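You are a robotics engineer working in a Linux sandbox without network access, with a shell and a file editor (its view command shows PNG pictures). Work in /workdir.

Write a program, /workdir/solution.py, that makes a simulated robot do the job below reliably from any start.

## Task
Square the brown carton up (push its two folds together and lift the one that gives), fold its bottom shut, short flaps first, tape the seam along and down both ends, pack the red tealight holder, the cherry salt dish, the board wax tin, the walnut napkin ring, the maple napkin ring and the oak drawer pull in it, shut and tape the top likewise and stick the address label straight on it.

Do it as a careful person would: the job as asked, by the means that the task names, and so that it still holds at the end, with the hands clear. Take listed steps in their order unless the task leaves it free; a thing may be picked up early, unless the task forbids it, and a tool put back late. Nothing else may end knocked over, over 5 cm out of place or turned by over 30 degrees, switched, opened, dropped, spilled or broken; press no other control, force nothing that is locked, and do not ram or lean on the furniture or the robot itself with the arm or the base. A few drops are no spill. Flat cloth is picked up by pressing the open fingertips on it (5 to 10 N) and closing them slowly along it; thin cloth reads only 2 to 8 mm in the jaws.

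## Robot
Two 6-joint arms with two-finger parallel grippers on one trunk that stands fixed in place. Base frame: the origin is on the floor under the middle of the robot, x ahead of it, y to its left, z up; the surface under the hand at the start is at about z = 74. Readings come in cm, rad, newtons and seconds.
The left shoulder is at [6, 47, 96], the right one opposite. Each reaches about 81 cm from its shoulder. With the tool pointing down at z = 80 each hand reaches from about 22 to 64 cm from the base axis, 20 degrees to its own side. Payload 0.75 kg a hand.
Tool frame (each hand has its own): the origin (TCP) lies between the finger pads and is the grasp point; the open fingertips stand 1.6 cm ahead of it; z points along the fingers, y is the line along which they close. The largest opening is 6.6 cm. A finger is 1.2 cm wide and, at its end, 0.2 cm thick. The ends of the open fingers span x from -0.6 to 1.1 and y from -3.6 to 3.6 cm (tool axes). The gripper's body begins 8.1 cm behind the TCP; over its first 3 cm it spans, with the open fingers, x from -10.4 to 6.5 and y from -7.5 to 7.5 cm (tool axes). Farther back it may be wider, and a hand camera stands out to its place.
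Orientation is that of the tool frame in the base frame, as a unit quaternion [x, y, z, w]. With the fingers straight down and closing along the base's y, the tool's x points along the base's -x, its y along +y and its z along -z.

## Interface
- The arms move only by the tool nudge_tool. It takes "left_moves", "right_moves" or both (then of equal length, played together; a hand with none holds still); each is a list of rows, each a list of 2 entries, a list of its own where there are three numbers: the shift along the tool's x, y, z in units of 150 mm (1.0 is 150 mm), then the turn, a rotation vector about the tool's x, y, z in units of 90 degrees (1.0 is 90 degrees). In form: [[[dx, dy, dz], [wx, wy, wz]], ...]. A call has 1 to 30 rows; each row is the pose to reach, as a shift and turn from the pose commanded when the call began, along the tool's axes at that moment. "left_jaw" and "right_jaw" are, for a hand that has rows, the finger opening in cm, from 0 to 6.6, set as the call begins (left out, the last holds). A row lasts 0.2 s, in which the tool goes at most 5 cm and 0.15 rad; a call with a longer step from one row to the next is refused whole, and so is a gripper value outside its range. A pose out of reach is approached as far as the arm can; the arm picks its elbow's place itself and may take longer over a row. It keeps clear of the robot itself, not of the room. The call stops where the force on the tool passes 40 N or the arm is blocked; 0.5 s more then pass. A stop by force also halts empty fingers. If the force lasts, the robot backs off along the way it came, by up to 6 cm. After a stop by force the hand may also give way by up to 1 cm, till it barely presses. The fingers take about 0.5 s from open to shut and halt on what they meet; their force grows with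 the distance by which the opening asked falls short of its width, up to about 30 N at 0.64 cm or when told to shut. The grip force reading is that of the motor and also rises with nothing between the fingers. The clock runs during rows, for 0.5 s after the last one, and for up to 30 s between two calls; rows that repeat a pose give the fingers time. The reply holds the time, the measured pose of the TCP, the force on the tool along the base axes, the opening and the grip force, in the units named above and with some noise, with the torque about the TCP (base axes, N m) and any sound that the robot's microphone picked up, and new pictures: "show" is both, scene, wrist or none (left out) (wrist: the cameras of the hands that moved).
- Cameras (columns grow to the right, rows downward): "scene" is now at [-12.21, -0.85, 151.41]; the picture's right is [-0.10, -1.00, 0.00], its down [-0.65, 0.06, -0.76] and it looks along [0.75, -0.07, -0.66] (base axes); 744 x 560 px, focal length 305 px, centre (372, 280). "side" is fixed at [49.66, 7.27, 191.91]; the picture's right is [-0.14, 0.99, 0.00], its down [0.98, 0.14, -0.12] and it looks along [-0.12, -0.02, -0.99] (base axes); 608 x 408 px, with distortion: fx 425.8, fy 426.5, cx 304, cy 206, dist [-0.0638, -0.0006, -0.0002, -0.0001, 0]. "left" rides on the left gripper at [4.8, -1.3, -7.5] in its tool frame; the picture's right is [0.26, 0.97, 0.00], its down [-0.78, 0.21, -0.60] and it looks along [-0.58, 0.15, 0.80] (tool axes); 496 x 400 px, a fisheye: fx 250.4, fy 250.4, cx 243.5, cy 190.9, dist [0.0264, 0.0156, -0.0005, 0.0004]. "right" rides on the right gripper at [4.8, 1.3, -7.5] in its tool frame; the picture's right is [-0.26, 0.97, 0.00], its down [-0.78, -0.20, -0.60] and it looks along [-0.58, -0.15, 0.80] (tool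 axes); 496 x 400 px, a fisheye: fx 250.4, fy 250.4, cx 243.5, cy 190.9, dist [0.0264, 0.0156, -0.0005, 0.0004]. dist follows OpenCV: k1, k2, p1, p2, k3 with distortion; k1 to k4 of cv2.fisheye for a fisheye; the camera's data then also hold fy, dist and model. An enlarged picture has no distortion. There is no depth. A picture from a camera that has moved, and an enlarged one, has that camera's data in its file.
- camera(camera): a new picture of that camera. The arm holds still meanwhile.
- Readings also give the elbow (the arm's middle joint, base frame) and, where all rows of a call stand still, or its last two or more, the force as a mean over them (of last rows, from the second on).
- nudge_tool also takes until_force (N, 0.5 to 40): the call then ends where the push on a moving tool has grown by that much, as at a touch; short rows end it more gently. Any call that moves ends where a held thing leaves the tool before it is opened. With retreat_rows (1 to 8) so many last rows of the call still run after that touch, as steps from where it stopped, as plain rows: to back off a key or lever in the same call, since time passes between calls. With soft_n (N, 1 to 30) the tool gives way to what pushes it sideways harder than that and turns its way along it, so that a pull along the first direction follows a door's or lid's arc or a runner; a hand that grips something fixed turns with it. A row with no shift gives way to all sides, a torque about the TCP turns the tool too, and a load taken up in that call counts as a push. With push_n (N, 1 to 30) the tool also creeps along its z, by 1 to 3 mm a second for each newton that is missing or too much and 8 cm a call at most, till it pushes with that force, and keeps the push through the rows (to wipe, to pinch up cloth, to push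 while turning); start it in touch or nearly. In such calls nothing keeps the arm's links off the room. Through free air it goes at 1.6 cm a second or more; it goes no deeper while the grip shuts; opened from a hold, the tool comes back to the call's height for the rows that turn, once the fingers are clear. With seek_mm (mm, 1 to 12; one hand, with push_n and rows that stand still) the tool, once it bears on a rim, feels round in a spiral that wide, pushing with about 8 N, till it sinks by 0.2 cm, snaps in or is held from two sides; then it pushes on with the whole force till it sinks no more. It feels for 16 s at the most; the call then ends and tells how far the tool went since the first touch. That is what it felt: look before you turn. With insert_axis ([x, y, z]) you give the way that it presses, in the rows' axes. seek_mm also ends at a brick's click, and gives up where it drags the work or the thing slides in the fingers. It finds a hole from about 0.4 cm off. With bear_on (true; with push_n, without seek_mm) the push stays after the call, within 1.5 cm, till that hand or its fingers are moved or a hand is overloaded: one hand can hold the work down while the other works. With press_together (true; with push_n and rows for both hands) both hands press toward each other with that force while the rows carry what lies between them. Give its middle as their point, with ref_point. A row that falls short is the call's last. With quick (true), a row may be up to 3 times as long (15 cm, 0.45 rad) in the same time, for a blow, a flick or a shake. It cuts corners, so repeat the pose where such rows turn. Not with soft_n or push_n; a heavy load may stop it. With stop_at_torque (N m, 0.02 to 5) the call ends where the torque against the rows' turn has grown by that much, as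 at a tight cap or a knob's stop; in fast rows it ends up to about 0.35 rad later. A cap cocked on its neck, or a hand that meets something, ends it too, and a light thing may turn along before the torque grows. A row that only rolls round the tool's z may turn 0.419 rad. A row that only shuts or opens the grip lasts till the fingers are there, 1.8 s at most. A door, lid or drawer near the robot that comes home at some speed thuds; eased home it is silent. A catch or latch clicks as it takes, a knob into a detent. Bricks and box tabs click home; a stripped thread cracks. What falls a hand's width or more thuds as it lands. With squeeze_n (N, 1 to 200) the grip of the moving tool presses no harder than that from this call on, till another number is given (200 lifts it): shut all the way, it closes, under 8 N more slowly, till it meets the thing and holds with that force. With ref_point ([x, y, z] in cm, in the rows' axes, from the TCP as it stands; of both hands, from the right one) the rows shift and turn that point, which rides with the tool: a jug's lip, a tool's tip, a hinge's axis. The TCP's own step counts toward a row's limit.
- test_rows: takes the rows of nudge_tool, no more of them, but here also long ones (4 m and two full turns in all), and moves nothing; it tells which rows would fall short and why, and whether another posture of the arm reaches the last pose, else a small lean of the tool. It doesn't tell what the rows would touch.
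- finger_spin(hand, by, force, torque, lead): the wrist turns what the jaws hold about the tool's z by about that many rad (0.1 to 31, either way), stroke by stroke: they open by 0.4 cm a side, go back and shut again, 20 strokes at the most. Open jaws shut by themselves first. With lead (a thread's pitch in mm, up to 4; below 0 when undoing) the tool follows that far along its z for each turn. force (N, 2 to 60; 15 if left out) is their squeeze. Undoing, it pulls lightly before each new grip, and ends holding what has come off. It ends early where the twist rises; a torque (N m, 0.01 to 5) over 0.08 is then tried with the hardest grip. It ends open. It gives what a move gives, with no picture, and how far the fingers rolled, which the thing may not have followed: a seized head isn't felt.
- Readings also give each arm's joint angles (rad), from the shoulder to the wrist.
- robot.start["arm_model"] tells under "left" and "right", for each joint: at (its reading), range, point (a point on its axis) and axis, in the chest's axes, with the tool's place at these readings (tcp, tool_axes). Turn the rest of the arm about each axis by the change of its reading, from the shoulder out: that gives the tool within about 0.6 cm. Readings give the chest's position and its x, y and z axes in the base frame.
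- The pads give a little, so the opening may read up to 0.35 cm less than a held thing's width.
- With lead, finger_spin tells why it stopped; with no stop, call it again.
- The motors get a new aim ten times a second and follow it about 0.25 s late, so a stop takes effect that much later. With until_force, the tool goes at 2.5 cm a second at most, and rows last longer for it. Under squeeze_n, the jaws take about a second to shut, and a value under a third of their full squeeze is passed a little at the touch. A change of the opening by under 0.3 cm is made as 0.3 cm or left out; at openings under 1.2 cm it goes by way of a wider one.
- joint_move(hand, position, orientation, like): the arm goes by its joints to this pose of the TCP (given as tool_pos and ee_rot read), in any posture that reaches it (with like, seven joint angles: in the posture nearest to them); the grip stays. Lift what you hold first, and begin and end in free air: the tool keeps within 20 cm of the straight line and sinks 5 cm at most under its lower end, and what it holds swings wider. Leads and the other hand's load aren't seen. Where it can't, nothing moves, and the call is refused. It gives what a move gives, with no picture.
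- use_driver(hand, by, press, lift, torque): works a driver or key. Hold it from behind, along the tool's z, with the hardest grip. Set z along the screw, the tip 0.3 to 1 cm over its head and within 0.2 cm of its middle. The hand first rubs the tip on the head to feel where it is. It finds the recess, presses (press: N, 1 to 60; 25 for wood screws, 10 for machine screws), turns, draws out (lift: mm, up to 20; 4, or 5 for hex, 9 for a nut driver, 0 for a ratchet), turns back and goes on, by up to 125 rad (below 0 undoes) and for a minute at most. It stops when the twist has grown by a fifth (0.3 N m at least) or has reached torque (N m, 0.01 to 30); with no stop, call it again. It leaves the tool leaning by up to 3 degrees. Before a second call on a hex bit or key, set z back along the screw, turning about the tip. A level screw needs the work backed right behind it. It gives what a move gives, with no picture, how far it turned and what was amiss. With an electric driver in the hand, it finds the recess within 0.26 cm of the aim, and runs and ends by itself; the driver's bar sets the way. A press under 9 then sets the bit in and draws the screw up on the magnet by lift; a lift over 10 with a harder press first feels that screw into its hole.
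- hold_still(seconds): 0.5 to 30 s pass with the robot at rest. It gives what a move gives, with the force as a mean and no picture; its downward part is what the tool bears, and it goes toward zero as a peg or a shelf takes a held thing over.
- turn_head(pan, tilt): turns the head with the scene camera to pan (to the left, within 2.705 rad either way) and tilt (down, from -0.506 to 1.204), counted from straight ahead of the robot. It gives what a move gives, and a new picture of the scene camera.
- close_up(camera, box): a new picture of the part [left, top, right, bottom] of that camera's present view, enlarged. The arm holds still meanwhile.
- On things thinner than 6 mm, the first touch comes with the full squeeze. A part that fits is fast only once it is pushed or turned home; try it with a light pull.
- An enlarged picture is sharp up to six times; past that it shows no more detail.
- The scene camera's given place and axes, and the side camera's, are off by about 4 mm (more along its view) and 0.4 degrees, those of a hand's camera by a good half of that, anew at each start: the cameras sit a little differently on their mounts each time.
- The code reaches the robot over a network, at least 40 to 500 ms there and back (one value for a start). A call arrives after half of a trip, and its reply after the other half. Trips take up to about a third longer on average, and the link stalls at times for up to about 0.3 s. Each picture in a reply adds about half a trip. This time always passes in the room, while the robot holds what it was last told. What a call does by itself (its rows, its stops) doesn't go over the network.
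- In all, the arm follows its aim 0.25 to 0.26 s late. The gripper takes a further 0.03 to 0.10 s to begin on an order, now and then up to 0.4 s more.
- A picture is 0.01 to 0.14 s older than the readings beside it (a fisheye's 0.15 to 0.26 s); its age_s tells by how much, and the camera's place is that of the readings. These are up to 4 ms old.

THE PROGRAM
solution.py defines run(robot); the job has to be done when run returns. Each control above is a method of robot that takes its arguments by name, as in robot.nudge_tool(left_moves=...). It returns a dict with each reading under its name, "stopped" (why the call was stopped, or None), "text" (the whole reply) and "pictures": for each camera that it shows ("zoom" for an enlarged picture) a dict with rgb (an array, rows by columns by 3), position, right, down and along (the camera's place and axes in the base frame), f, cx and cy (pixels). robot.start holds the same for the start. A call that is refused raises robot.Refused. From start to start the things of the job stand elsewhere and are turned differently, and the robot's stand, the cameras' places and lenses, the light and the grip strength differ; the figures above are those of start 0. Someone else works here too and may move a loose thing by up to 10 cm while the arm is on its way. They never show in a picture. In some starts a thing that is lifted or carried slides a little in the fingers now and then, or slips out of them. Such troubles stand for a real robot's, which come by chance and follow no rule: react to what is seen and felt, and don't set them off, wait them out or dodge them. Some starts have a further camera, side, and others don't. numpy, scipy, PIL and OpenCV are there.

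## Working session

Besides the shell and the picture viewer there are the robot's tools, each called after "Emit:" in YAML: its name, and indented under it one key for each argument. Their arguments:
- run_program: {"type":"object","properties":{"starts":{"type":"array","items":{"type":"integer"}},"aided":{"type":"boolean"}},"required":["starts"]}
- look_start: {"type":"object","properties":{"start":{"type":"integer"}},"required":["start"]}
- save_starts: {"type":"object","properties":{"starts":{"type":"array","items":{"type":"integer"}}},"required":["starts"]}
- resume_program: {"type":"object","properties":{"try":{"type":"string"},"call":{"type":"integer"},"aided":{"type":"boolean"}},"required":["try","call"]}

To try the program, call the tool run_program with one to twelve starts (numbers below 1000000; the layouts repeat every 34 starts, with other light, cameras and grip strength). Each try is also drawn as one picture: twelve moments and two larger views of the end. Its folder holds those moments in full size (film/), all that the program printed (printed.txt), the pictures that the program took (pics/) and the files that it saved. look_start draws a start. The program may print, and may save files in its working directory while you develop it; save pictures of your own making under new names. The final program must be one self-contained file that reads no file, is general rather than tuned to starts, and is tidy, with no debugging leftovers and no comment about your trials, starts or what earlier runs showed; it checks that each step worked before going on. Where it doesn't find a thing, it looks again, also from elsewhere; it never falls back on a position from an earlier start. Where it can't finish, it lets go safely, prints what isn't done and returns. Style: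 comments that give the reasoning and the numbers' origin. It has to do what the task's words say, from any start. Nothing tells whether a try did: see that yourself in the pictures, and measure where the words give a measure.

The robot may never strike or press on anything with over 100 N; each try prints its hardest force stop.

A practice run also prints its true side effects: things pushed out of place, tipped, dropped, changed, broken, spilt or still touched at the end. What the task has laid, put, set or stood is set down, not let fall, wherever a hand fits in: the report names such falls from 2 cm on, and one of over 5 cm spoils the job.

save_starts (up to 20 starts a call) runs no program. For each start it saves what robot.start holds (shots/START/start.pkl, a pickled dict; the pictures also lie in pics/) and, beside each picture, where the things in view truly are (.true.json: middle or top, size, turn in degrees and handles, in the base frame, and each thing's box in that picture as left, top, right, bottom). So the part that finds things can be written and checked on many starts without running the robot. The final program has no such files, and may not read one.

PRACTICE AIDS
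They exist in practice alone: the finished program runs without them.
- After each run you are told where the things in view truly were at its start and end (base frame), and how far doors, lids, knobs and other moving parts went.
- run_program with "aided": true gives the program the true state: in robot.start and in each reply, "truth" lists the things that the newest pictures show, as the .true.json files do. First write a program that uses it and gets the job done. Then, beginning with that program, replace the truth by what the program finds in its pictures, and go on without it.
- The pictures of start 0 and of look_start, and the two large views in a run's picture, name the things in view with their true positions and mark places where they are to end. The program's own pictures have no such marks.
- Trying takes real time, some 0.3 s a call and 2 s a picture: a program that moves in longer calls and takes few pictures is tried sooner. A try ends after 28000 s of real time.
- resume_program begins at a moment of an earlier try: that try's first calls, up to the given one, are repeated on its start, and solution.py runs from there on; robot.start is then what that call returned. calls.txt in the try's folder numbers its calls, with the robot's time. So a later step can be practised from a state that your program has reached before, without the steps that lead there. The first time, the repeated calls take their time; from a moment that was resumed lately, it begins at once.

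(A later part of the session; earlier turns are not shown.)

```bash
cd /workdir/dev; cat lib3.py; echo ------; cat lib6.py; echo -----; cat lib7.py; echo ----; cat e27.py; echo ---; cat e9.py | head -40
```

```text
# gun frame: origin roller centre, axes a (handle->head), d (belly), w (plate side)
th=np.linspace(0,2*np.pi,24,endpoint=False)
GUN_HULL=np.vstack([np.c_[1.22*np.cos(th),1.22*np.sin(th),0*th+w] for w in (-2.5,2.6)]+[np.c_[-11.4+5.25*np.cos(th),-5.9+5.25*np.sin(th),0*th+w] for w in (-2.4,2.4)]+[[(0.3,0.6,2.9),(0.3,-0.6,2.9),(-17.5,-1.5,2.9),(-17.5,-8,2.9),(-10,-8,2.9),(-29,-3.4,1.7)]])
def gun_true(b):
    g=b.seen['red tape gun']; C=V(*g['centre']); H=V(*g['handles'][0]); u=unit(C-H)
    w=np.cross(u,b.pose('right')[1][:,1]); w=unit(w)
    a=rot(w,rad(10.25))@u; d=np.cross(w,a)
    return C+14*a+5.1*d,np.column_stack([a,d,w])
def recal(b,tag='',use=True):
    p,R=b.pose('right'); r,G=gun_true(b); T=R.T@(r-p); Gt=R.T@G
    log(f'  {tag} TCP in gun frame',-Gt.T@T,'slant %.0f'%deg(np.arcsin(Gt[2,0])),'yaw %.0f'%deg(np.arcsin(Gt[1,0])),'w',b.r['right_gripper_width'],'M',b.r['right_moment'])
    if use and np.linalg.norm(T-b.T)<12: b.T=T; b.Gt=Gt
def gtool(b,c,G):
    R=G@b.Gt.T; return (c-R@b.T,R)
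def gframe(p,e):
    p=rad(p); a=e*np.cos(p)-Z*np.sin(p); d=-e*np.sin(p)-Z*np.cos(p); return np.column_stack([a,d,np.cross(a,d)])
def gp(b,c,p,e): return gtool(b,c,gframe(p,e))
def grab_gun(b,be=30,ahead=3.8,z=76.3):
    g=b.seen['red tape gun']; ya=rad(g['yaw']); a=V(np.cos(ya),np.sin(ya),0); d=np.cross(a,Z)
    H=V(*g['handles'][0]); be=rad(be); Rg=frame(a*np.sin(be)-Z*np.cos(be),d)
    P=H+ahead*a; P[2]=z
    b.jmove('right',P+26*Z,Rg)
    b.move(right=[(P+8*Z,Rg)],right_jaw=5)
    b.move(right=[(P,Rg)],step=2); b.shot(None)
    b.jaw('right',0,n=6); b.st('gripped','r')
    if b.r['right_gripper_width']<1.5: raise SystemExit
    p0,R0=b.pose('right'); G0=np.column_stack([a,d,-Z]); r0=V(*g['centre'])+14*a+5.1*d
    b.Gt=R0.T@G0; b.T=R0.T@(r0-p0); recal(b,'grip',False)
    b.load['right']=[(-0.42*9.81*Z,b.T+b.Gt@V(-12.5,-5,0.5))]
    G1=gframe(65,a); w=rotvec(G1@G0.T); way=[]
    for t in np.linspace(0,1,11)[1:]:
        G=Rot.from_rotvec(w*t).as_matrix()@G0; c=r0.copy(); c[2]=74-(GUN_HULL@G[2]).min()+np.interp(t,[0,0.2,0.5,1],[0,0.6,0.8,8]); way.append(gtool(b,c,G))
    b.gun_way=[(p0,R0)]+way
    for k in (2,5,10):
        b.move(right=way[{2:0,5:2,10:5}[k]:k],step=1.5,turn=0.07); recal(b,f'up {k}',k==10)
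    return c
def gst(b,tag,hands='lr'):
    r,G=gun_true(b); a=G[:,0]; cc,e2,n2=upb(b); r=r-cc; p,R=b.pose('right'); v=p+R@b.T-cc
    b.st(f'{tag} rigid {v@e2:.1f},{v[2]:.1f} roller {r@e2:.1f},{r@n2:.1f},{r[2]:.1f} p {deg(np.arctan2(-a[2],a@e2)):.0f} lean {deg(np.arcsin(a@n2)):.0f}',hands,tr='bB fB')
def upb(b):
    c=b.seen['brown carton']; a=rad(c['yaw']); e=V(np.cos(a),np.sin(a),0)
    if e[0]<0: e=-e
    n=np.cross(Z,e)
    return V(*c['centre'])+8.2*n+5.2*Z,e,n
def hold2(b,c,e,n,at=-6.5):
    t=rad(40); RH=frame(-Z*np.cos(t)+e*np.sin(t),n)
    b.jmove('left',tip(c+at*e+14*Z+6*n,RH)[0],RH)
    b.move(left=tip(c+at*e+8*Z,RH),left_jaw=6.6); b.st('above','l',tr='bB fB')
    b.move(left=tip(c+at*e+0.0*Z,RH),step=1); b.st('hold','l',tr='bB fB')
    return RH
def put_gun(b):
    way=b.gun_way[::-1]
    b.move(right=way[0],step=2)
    b.move(right=way,step=1.5,turn=0.07); b.load['right']=[]
    b.jaw('right',5,n=4); p,R=b.cmd['right']; b.move(right=[(p+10*Z,R),(p+28*Z,R)]); b.st('gun back','r')
------
def gun_at(b,r,pitch,e,F=np.zeros(3)):
    G=gframe(pitch,e); arm=G@b.Gt.T@b.T; give=rad(np.cross(arm,F)@G[:,2]/100/0.095)
    return (r-arm,rot(G[:,2],-give)@G@b.Gt.T,F)
def reach_ok(b,h,poses):
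    p0,R0=b.nom[h]; rows=[]
    for t in poses:
        q=min(ik(h,*t[:2]),key=lambda a:np.abs(a-b.qd[h]).sum()); p,R=fk0(h,q)[:2]
        rows.append([(R0.T@(p-p0)/15).tolist(),(rotvec(R0.T@R)/(np.pi/2)).tolist()])
    return b.take(b.rb.test_rows(**{h+'_moves':rows}))['text']
def tape(b,pose,T,pn=35,N=8,D=2):
    c,e,n=pose(b); c0=c.copy()
    def state():
        r,G=gun_true(b); a=G[:,0]; c1,e1,n1=pose(b); r=r-c1
        return f'({r@e1:.1f},{r@n1:.1f},{r[2]:.1f}) p{deg(np.arctan2(-a[2],a@e)):.0f} w{b.r["right_gripper_width"]} yaw{deg(np.arcsin(G[:,2]@e)):.0f} lean{deg(np.arcsin(G[2,2])):.0f} e={b.pose("right")[0]-b.cmd["right"][0]} dc={c1-c0}'.replace('  ',' ')
    def go(*P,**kw):
        b.heard=[]; b.move(right=[gun_at(b,c+x*e+z*Z,p,e,fe*e+fz*Z) for x,z,p,fe,fz in P],**dict(dict(step=0.7,turn=0.05),**kw)); h=''.join(w[0] for w in b.heard)
        b.st(f'{np.round(P[-1],1)} {h} '+state(),''); return h
    b.quiet=True; b.push_at['right']=b.T
    RH=frame(-Z+0.15*e,n)
    b.jmove('left',tip(c-4*e+14*Z+4*n,RH)[0],RH,like=NAT)
    b.move(left=tip(c-4*e+7*Z,RH),left_jaw=6.6)
    b.move(left=[tip(c-4*e+4.5*Z,RH),tip(c-4*e+0.5*Z,RH)+(6*Z,),tip(c-4*e,RH)+(15*Z,)],step=1); b.st('hold','l',tr=T)
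    W=12.6
    b.move(right=[gun_at(b,c+17*e+3*Z,85,e)],step=2.5,turn=0.06)
    go((W+1.5,-2.6,92,0,0),step=2); go((W,-2.6,103,0,0))
    go((W,-2.6,103,7,0)); go((W,-1.3,103,7,0))
    go((W,-1.3,100,0,0),(W+0.5,0.5,97,0,0),(W-0.5,2.6,95,0,0),(8.3,2.6,90,0,0))
    go((8.3,1.35,90,0,N)); go((6.5,1.35,88,0,N))
    RS=pusher(n,38,n)
    b.move(left=[tip(c-4*e+1.5*Z,RH),tip(c-5*e+5*Z+2*n,RH),tip(c-4*e+6*Z+10*n,RH)],step=2); b.st('lifted','l',tr=T)
    b.move(left=b.arc('left',*tip(c+0*e+5*Z+9*n,RS)),left_jaw=0); b.move(left=[tip(c+1.5*Z+6.5*n,RS),tip(c+0.2*Z+6.5*n,RS)+(18*Z,)],step=1); b.st('hold2','l',tr=T)
    go((0,1.35,82,0,N)); go((-8.5,1.35,72,0,N))
    go((-8.5,1.35,72,0,0),(-9,2.6,68,0,0),(-14,2.3,50,0,0)); go((-14,-1.3,pn,0,0),(-W,-1.3,pn,0,0)); go((-W,-1.3,pn,-6,0))
    for z in (-2,-2.7,-3.4,-4.1,-4.8): go((-W,z,pn,-6,0))
    go((-W,-4.7,pn,0,0),(-W-2,-4,pn+10,0,0)); go((-16,0,65,0,0),(-16,7,75,0,0),step=2,turn=0.08)
    b.move(right=[gun_at(b,c-15*e-22*n+8*Z,70,e)],step=2); recal(b,'after',False)
    b.move(left=[(b.cmd['left'][0]+3*Z,None),(b.cmd['left'][0]+14*Z+6*n,None)])
-----
def nip(u,t): return frame_zx(u*np.cos(rad(t))-Z*np.sin(rad(t)),-np.cross(Z,u))
def lst(b,tag,hands='r'):
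    L=b.seen['address label']; b.st(f'{tag} L{L["centre"]} y{L["yaw"]} t{L["tilt"]} {L["size"]} {L["foot_top_z"]} {"address label" in b.truth} {b.heard}',hands); b.heard=[]
def take_label(b,t=22):
    L=b.seen['address label']; u=dirn(L['yaw']+90)[0]; u=u*np.sign(u[0]); P=V(*L['centre'])-3.6*u; R=nip(u,t)
    b.jmove('right',tip(P-5*u+14*Z,R)[0],R,like=V(0,-0.3,2.6,0,-1,1.5)); log(b.q('right'))
    b.move(right=[tip(P-5*u+2*Z,R),tip(P-3*u,R)],right_jaw=2.6,step=2); b.move(right=tip(P,R),step=1); b.shot('l0','right'); lst(b,'at')
    b.jaw('right',0,n=6,squeeze_n=200); lst(b,'shut'); bx=boxat(b.sc,P+2*u,12); b.shot('l1','scene',bx)
    for i,(x,z) in enumerate([(1,0.5),(3,1.5),(6,4),(8,9)]):
        b.move(right=tip(P-x*u+z*Z,R),step=0.7); b.shot(f'l{i+2}','right'); lst(b,f'pull {x}')
    return R
----
def run(robot):
    cal27(); b=Bot(robot); b.restore(68,296); b.heard=[]
    c,e,n=upr(b); R=nip(e,35); m=c-4.1*n+0.1*Z; bx=boxat(b.sc if hasattr(b,'sc') else b.shot(None),c,13)
    def rel(tag,hands='r'):
        L=b.seen['address label']; d=V(*L['centre'])-m
        b.st(f'{tag} L({d@e:.1f},{d@n:.1f},{d[2]:.1f}) y{L["yaw"]-azim(e)+90:.0f} t{L["tilt"]} {L["foot_top_z"]} {b.heard}',hands); b.heard=[]
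    b.move(right=b.arc('right',*tip(m-1.5*e+10*Z,R))); b.shot('l0','scene',bx); rel('above')
    for i,(x,z) in enumerate([(-1.5,7),(-1.8,5.5),(-2.6,3.5),(-3.3,1.8),(-3.5,0.7)]):
        b.move(right=tip(m+x*e+z*Z,R),step=1); rel(f'{x},{z}')
        if i in(2,4): b.shot(f'l{i}','scene',bx)
    RS=pusher(n,38,n)
    b.move(left=b.arc('left',*tip(m+3*e+6*Z+2*n,RS)))
    for x in (3.5,1):
        b.move(left=[tip(m+x*e+1.5*Z,RS),tip(m+x*e,RS)+(8*Z,)],step=1); rel(f'press {x}','l')
        if x>2: b.move(left=tip(m+x*e+1.5*Z,RS),step=1)
    b.shot('l5','scene',bx)
    b.jaw('right',0.8,n=5); rel('open'); b.move(right=[tip(m-6*e+1.2*Z,R),tip(m-8*e+5*Z,R)],step=0.7); rel('out'); b.shot('l6','scene',bx)
    b.move(right=b.arc('right',PARK['right'],DOWN))
    for x in (-1.5,-4):
        b.move(left=[tip(b.cmd['left'][0]+1.6*RS[:,2]+1.5*Z,RS),tip(m+x*e+2.5*Z,RS),tip(m+x*e+1*Z,RS),tip(m+x*e,RS)+(8*Z,)],step=1); rel(f'press {x}','l')
    b.move(left=[tip(m-4*e+3*Z,RS),tip(m+15*Z+15*n,RS)]); b.shot('l7','scene',bx); rel('end')
---
def upbox(b):
    b.shot(None)
    c=b.seen['brown carton']; a=rad(c['yaw']); e=V(np.cos(a),np.sin(a),0)
    w=V(*b.seen['brown carton back wall']['centre']); m=(V(*c['centre'])+w)/2
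    if e[0]<0: e=-e
    return V(m[0],m[1],m[2]+5.2),e,np.cross(Z,e)
def lean(x,tx,y,ty):
    """tool down, leaning (wrist) by tx toward x and ty toward y; tool x along x"""
    return frame_zx(-(Z+np.tan(rad(tx))*x+np.tan(rad(ty))*y),x)
def run(robot):
    b=Bot(robot)
    p,R=b.pose('left')
    b.move(left=[(p-3*R[:,2]+6*Z,R),(p-3*R[:,2]+7*Z+V(-6,14,0),R)],right=(V(36,-27,108),None))
    c,e,n=upbox(b); bx=boxat(b.sc,c,26); log(c,e)
    RR=lean(-n,16,e,-3); RL=lean(n,14,-e,30)
    def S(sg,a,R):
        r=np.interp(a,[0,80,110],[6,5,4]); a=rad(a)
        return tip(c+sg*(e*(10.8-r*np.sin(a)+0.2*np.cos(a))+1.5*n)+Z*(r*np.cos(a)+0.2*np.sin(a)-0.4),R)
    def both(angs,**kw): b.move(left=[S(-1,a,RL) for a in angs],right=[S(1,a,RR) for a in angs],**kw)
    b.jmove('left',S(-1,-30,RL)[0]+8*Z,RL); b.jmove('right',V(38,-27,108),RR); b.move(right=(S(1,-25,RR)[0]-8*n,RR))
    log(b.q('left'),b.q('right'))
    both([-25],left_jaw=0,right_jaw=0); b.st('pre',tr='lB rB bB fB bw')
    for angs,back in (([-15,0,15,30,45,60,75,90],[70,50,30]),([60,90,105,120],[90,70,50]),([90,105,120,135],[90,70,50])):
        both(angs,step=1,hold=8); b.st(f'to {angs[-1]}',tr='lB rB bB fB bw')
        b.shot(f's{angs[-1]:03d}','scene',bx)
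        both(back,step=1); b.st(f'   back',tr='lB rB bB fB bw')
    b.move(left=(b.cmd['left'][0]+8*Z,None),right=(b.cmd['right'][0]+8*Z,None))
    b.shot('s200','scene',bx)
```

```bash
cd /workdir/dev; ls ../runs | tr '\n' ' ' | cut -c1-50; for r in 038 039 040; do echo "== $r"; sed -n '/^def run/,$p' ../runs/${r}_*/solution.py | head -30 | cut -c1-220;  cut -c1-20,100-260 ../runs/${r}_*/log.txt | sed 's/tip=[^ ]* e=[^ ]* //; s/  */ /g' | tail -14; done
```

```text
003_start0 004_start0 005_start0 006_start0 007_st
== 038
def run(robot):
    b=Bot(robot)
    b.jmove('left',*b.pose('left')) if 0 else None
    c,e,n=upbox(b); bx=boxat(b.sc,c,20); log(c,e)
    T='lB rB bB fB bw'
    b.st('start',tr=T)
    pl,pr=b.pose('left')[0],b.pose('right')[0]
    def go(dz,de): b.move(left=(pl+dz*Z-de*e,None),right=(pr+dz*Z+de*e,None),step=0.7)
    go(-0.7,0.5); b.st('deeper',tr=T)
    for t in (5,25):
        b.take(b.rb.hold_still(seconds=t)); b.st('held',tr=T)
        go(5,0); b.st(f'  free after {t}',tr=T)
        go(-0.7,0.5); b.st('deeper',tr=T)
    b.shot('s1','scene',bx)
    go(-1.5,1.5); b.st('deeper2',tr=T)
    b.take(b.rb.hold_still(seconds=30)); b.st('held',tr=T)
    go(5,0); b.st(f'  free',tr=T)
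    b.take(b.rb.hold_still(seconds=30)); b.st('later',tr=T)
[38.6 -3.65 92.3 ] 
[1] start | l p=30.6,0,5 w=0.0 | C [35.2, -11.1, 87.1] yaw -22 tilt 90 bB=-2 bw=92 fB=-2 lB=125 rB=135
[2] deeper | l p=30. F=-3,-1,4 w=0.0 | C [35.1, -11.1, 87.1] yaw -22 tilt 90 bw=92 fB=-2 lB=124 rB=141
[3] held | l p=30.6,=-1,0,3 w=0.0 | C [35.1, -11.1, 87.2] yaw -22 tilt 90 bw=92 fB=-2 lB=124 rB=143
[4] free after 5 |,-0.1,-2.4 F=-2,-0,-2 w=0.0 | C [34.5, -10.9, 87.1] yaw -24 tilt 90 bB=-2 bw=91 fB=-2 lB=92 rB=105
[5] deeper | l p=30. F=-1,2,4 w=0.0 | C [34.6, -11.1, 87.1] yaw -23 tilt 90 bw=92 fB=-2 lB=124 rB=146
[6] held | l p=30.1,F=-2,0,2 w=0.0 | C [34.6, -11.1, 87.1] yaw -23 tilt 90 bw=92 fB=-1 lB=124 rB=148
[7] free after 25 3,-0.1,-2.3 F=-1,0,-2 w=0.0 | C [34.3, -11.0, 87.1] yaw -25 tilt 90 bB=-1 bw=91 fB=-1 lB=93 rB=105
[8] deeper | l p=30. F=-0,2,4 w=0.0 | C [34.4, -11.2, 87.1] yaw -24 tilt 90 bw=91 fB=-1 lB=124 rB=148
[10] deeper2 | l p=30 F=-9,-4,6 w=0.0 | C [34.5, -11.0, 87.1] yaw -24 tilt 90 bw=91 fB=-1 lB=122 rB=153
[11] held | l p=30.3=-6,-0,6 w=0.0 | C [34.6, -10.8, 87.1] yaw -24 tilt 90 bw=91 fB=-1 lB=122 rB=153
[12] free | l p=302.4 F=0,-0,-2 w=0.0 | C [33.9, -10.9, 87.1] yaw -26 tilt 90 bB=-2 bw=92 fB=-1 lB=94 rB=106
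[13] later | l p=30.4 F=1,1,-0 w=0.0 | C [33.9, -10.9, 87.1] yaw -26 tilt 90 bB=-1 bw=92 fB=-1 lB=82 rB=94
== 039
def run(robot):
    b=Bot(robot)
    p,R=b.pose('left')
    b.move(left=[(p-3*R[:,2]+6*Z,R),(p-3*R[:,2]+7*Z+V(-6,14,0),R)],right=(V(36,-27,108),None))
    c,e,n=upbox(b); bx=boxat(b.sc,c,20); log(c,e)
    short_flaps(b,c,e,n); b.shot('s1','scene',bx)
    c,e,n=upbox(b); b.st('short done',tr=T_B)
    long_flaps(b,c,e,n); b.shot('s2','scene',bx)
    c,e,n=upbox(b)
    hold(b,c,e,n); b.shot('s3','scene',bx)
[12] (2.5, -3.2, 2, .5,1.1,-1.1 F=-1,5,7 w=0.0 | C [34.7, -9.9, 87.1] yaw -21 tilt 90 bw=90 fB=0 lB=132 rB=149
[13] (1.2, -3.6, 0, .0,1.6,-0.7 F=-4,3,4 w=0.0 | C [35.2, -9.9, 87.1] yaw -21 tilt 90 bw=92 lB=146 rB=150
[14] held | l p=29.8=-4,1,4 w=0.0 | C [35.2, -9.9, 87.2] yaw -21 tilt 90 bw=92 lB=150 rB=150
[15] free | l p=29.9F=-0,-0,-3 w=0.0 | C [35.3, -10.3, 87.1] yaw -24 tilt 90 bB=-1 bw=92 fB=0 lB=95 rB=96
[19] short done | l .2,-0.8 F=4,3,1 w=0.0 | C [35.3, -10.3, 87.1] yaw -24 tilt 90 bB=-1 fB=0 lB=95 rB=96
[22] pre | l p=43.2,3 F=1,0,2 w=0.0 | C [35.3, -10.3, 87.1] yaw -24 tilt 90 bB=-1 bw=92 fB=0 lB=95 rB=96
[23] (2, 6.6) | l p=.9 F=-4,-8,-1 w=0.0 | C [35.8, -10.2, 87.1] yaw -22 tilt 90 bB=10 bw=92 fB=11 lB=94 rB=95
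[24] (5, 5.2) | l p=0 F=-6,-10,2 w=0.0 | C [36.0, -9.9, 87.1] yaw -22 tilt 90 bB=34 bw=92 fB=40 lB=94 rB=94
[25] (6.5, 2.5) | l .7 F=-5,-8,5 w=0.0 | C [36.0, -9.9, 87.1] yaw -22 tilt 90 bB=59 bw=92 fB=73 lB=94 rB=93
[26] (6.3, -0.3) | l9 F=0,-3,14 w=0.0 | C [36.1, -9.6, 87.1] yaw -22 tilt 90 bB=84 bw=92 fB=90 lB=94 rB=93
[28] back | l p=41.00 F=1,-1,-3 w=0.0 | C [35.6, -10.2, 87.1] yaw -22 tilt 90 bB=50 bw=90 fB=52 lB=88 rB=90
[29] free | l p=41.1.7 F=3,2,1 w=0.0 | C [35.6, -10.2, 87.1] yaw -22 tilt 90 bB=50 bw=90 fB=52 lB=88 rB=90
[33] above | l p=31. 90 bB=50 bw=90 fB=52 lB=88 rB=90
[34] hold | l p=31.6lt 90 bB=90 bw=90 fB=85 lB=90 rB=90
== 040
def run(robot):
    b=Bot(robot)
    b.shot(None); b.shot(None,'side')
    c,e,n=upb(b); bx=boxat(b.sc,c,22); log(c,e)
    grab_gun(b)
    b.jmove('right',*gp(b,c+12*e-16*n+2*Z,80,e),like=V(0.5,0.08,1.99,0.8,0.8,-0.8)); recal(b)
    RH=hold2(b,c,e,n)
    b.move(right=[gp(b,c+16*e-12*n+0*Z,90,e),gp(b,c+16*e-2*Z,95,e),gp(b,c+15*e-5*Z,100,e)],step=2); recal(b); gst(b,'pre',c,e,n)
    b.move(right=gp(b,c+15*e-5*Z,100,e)); 
    sd=b.shot(None,'side'); sb=boxat(sd,c+3*e,22)
    b.move(right=gp(b,c+11*e-5*Z,100,e),step=0.5); gst(b,'wall',c,e,n)
    b.shot('g0','side',sb)
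    b.move(right=gp(b,c+11*e-0.5*Z,100,e),step=0.7); gst(b,'up',c,e,n)
    b.move(right=[gp(b,c+11*e+0.6*Z,95,e),gp(b,c+10*e+1.0*Z,85,e),gp(b,c+8*e+1.0*Z,75,e)],step=0.7,turn=0.07); gst(b,'over',c,e,n)
    b.move(right=[gp(b,c+3*e+0.9*Z,70,e)],step=1); gst(b,'top',c,e,n)
    b.shot('g1','side',sb); b.shot('g2','scene',bx)
    b.move(left=[tip(c-5*e+2*Z,RH),tip(c-2*e+2*Z+6*n,RH),tip(c-2*e-0.2*Z+6*n,RH)],step=2); gst(b,'left aside',c,e,n)
    b.move(right=[gp(b,c-9*e+0.9*Z,60,e)],step=1); gst(b,'top',c,e,n)
    b.shot('g3','side',sb); b.shot('g4','scene',bx)
[38.67 -2.6 92.3 ] 
```

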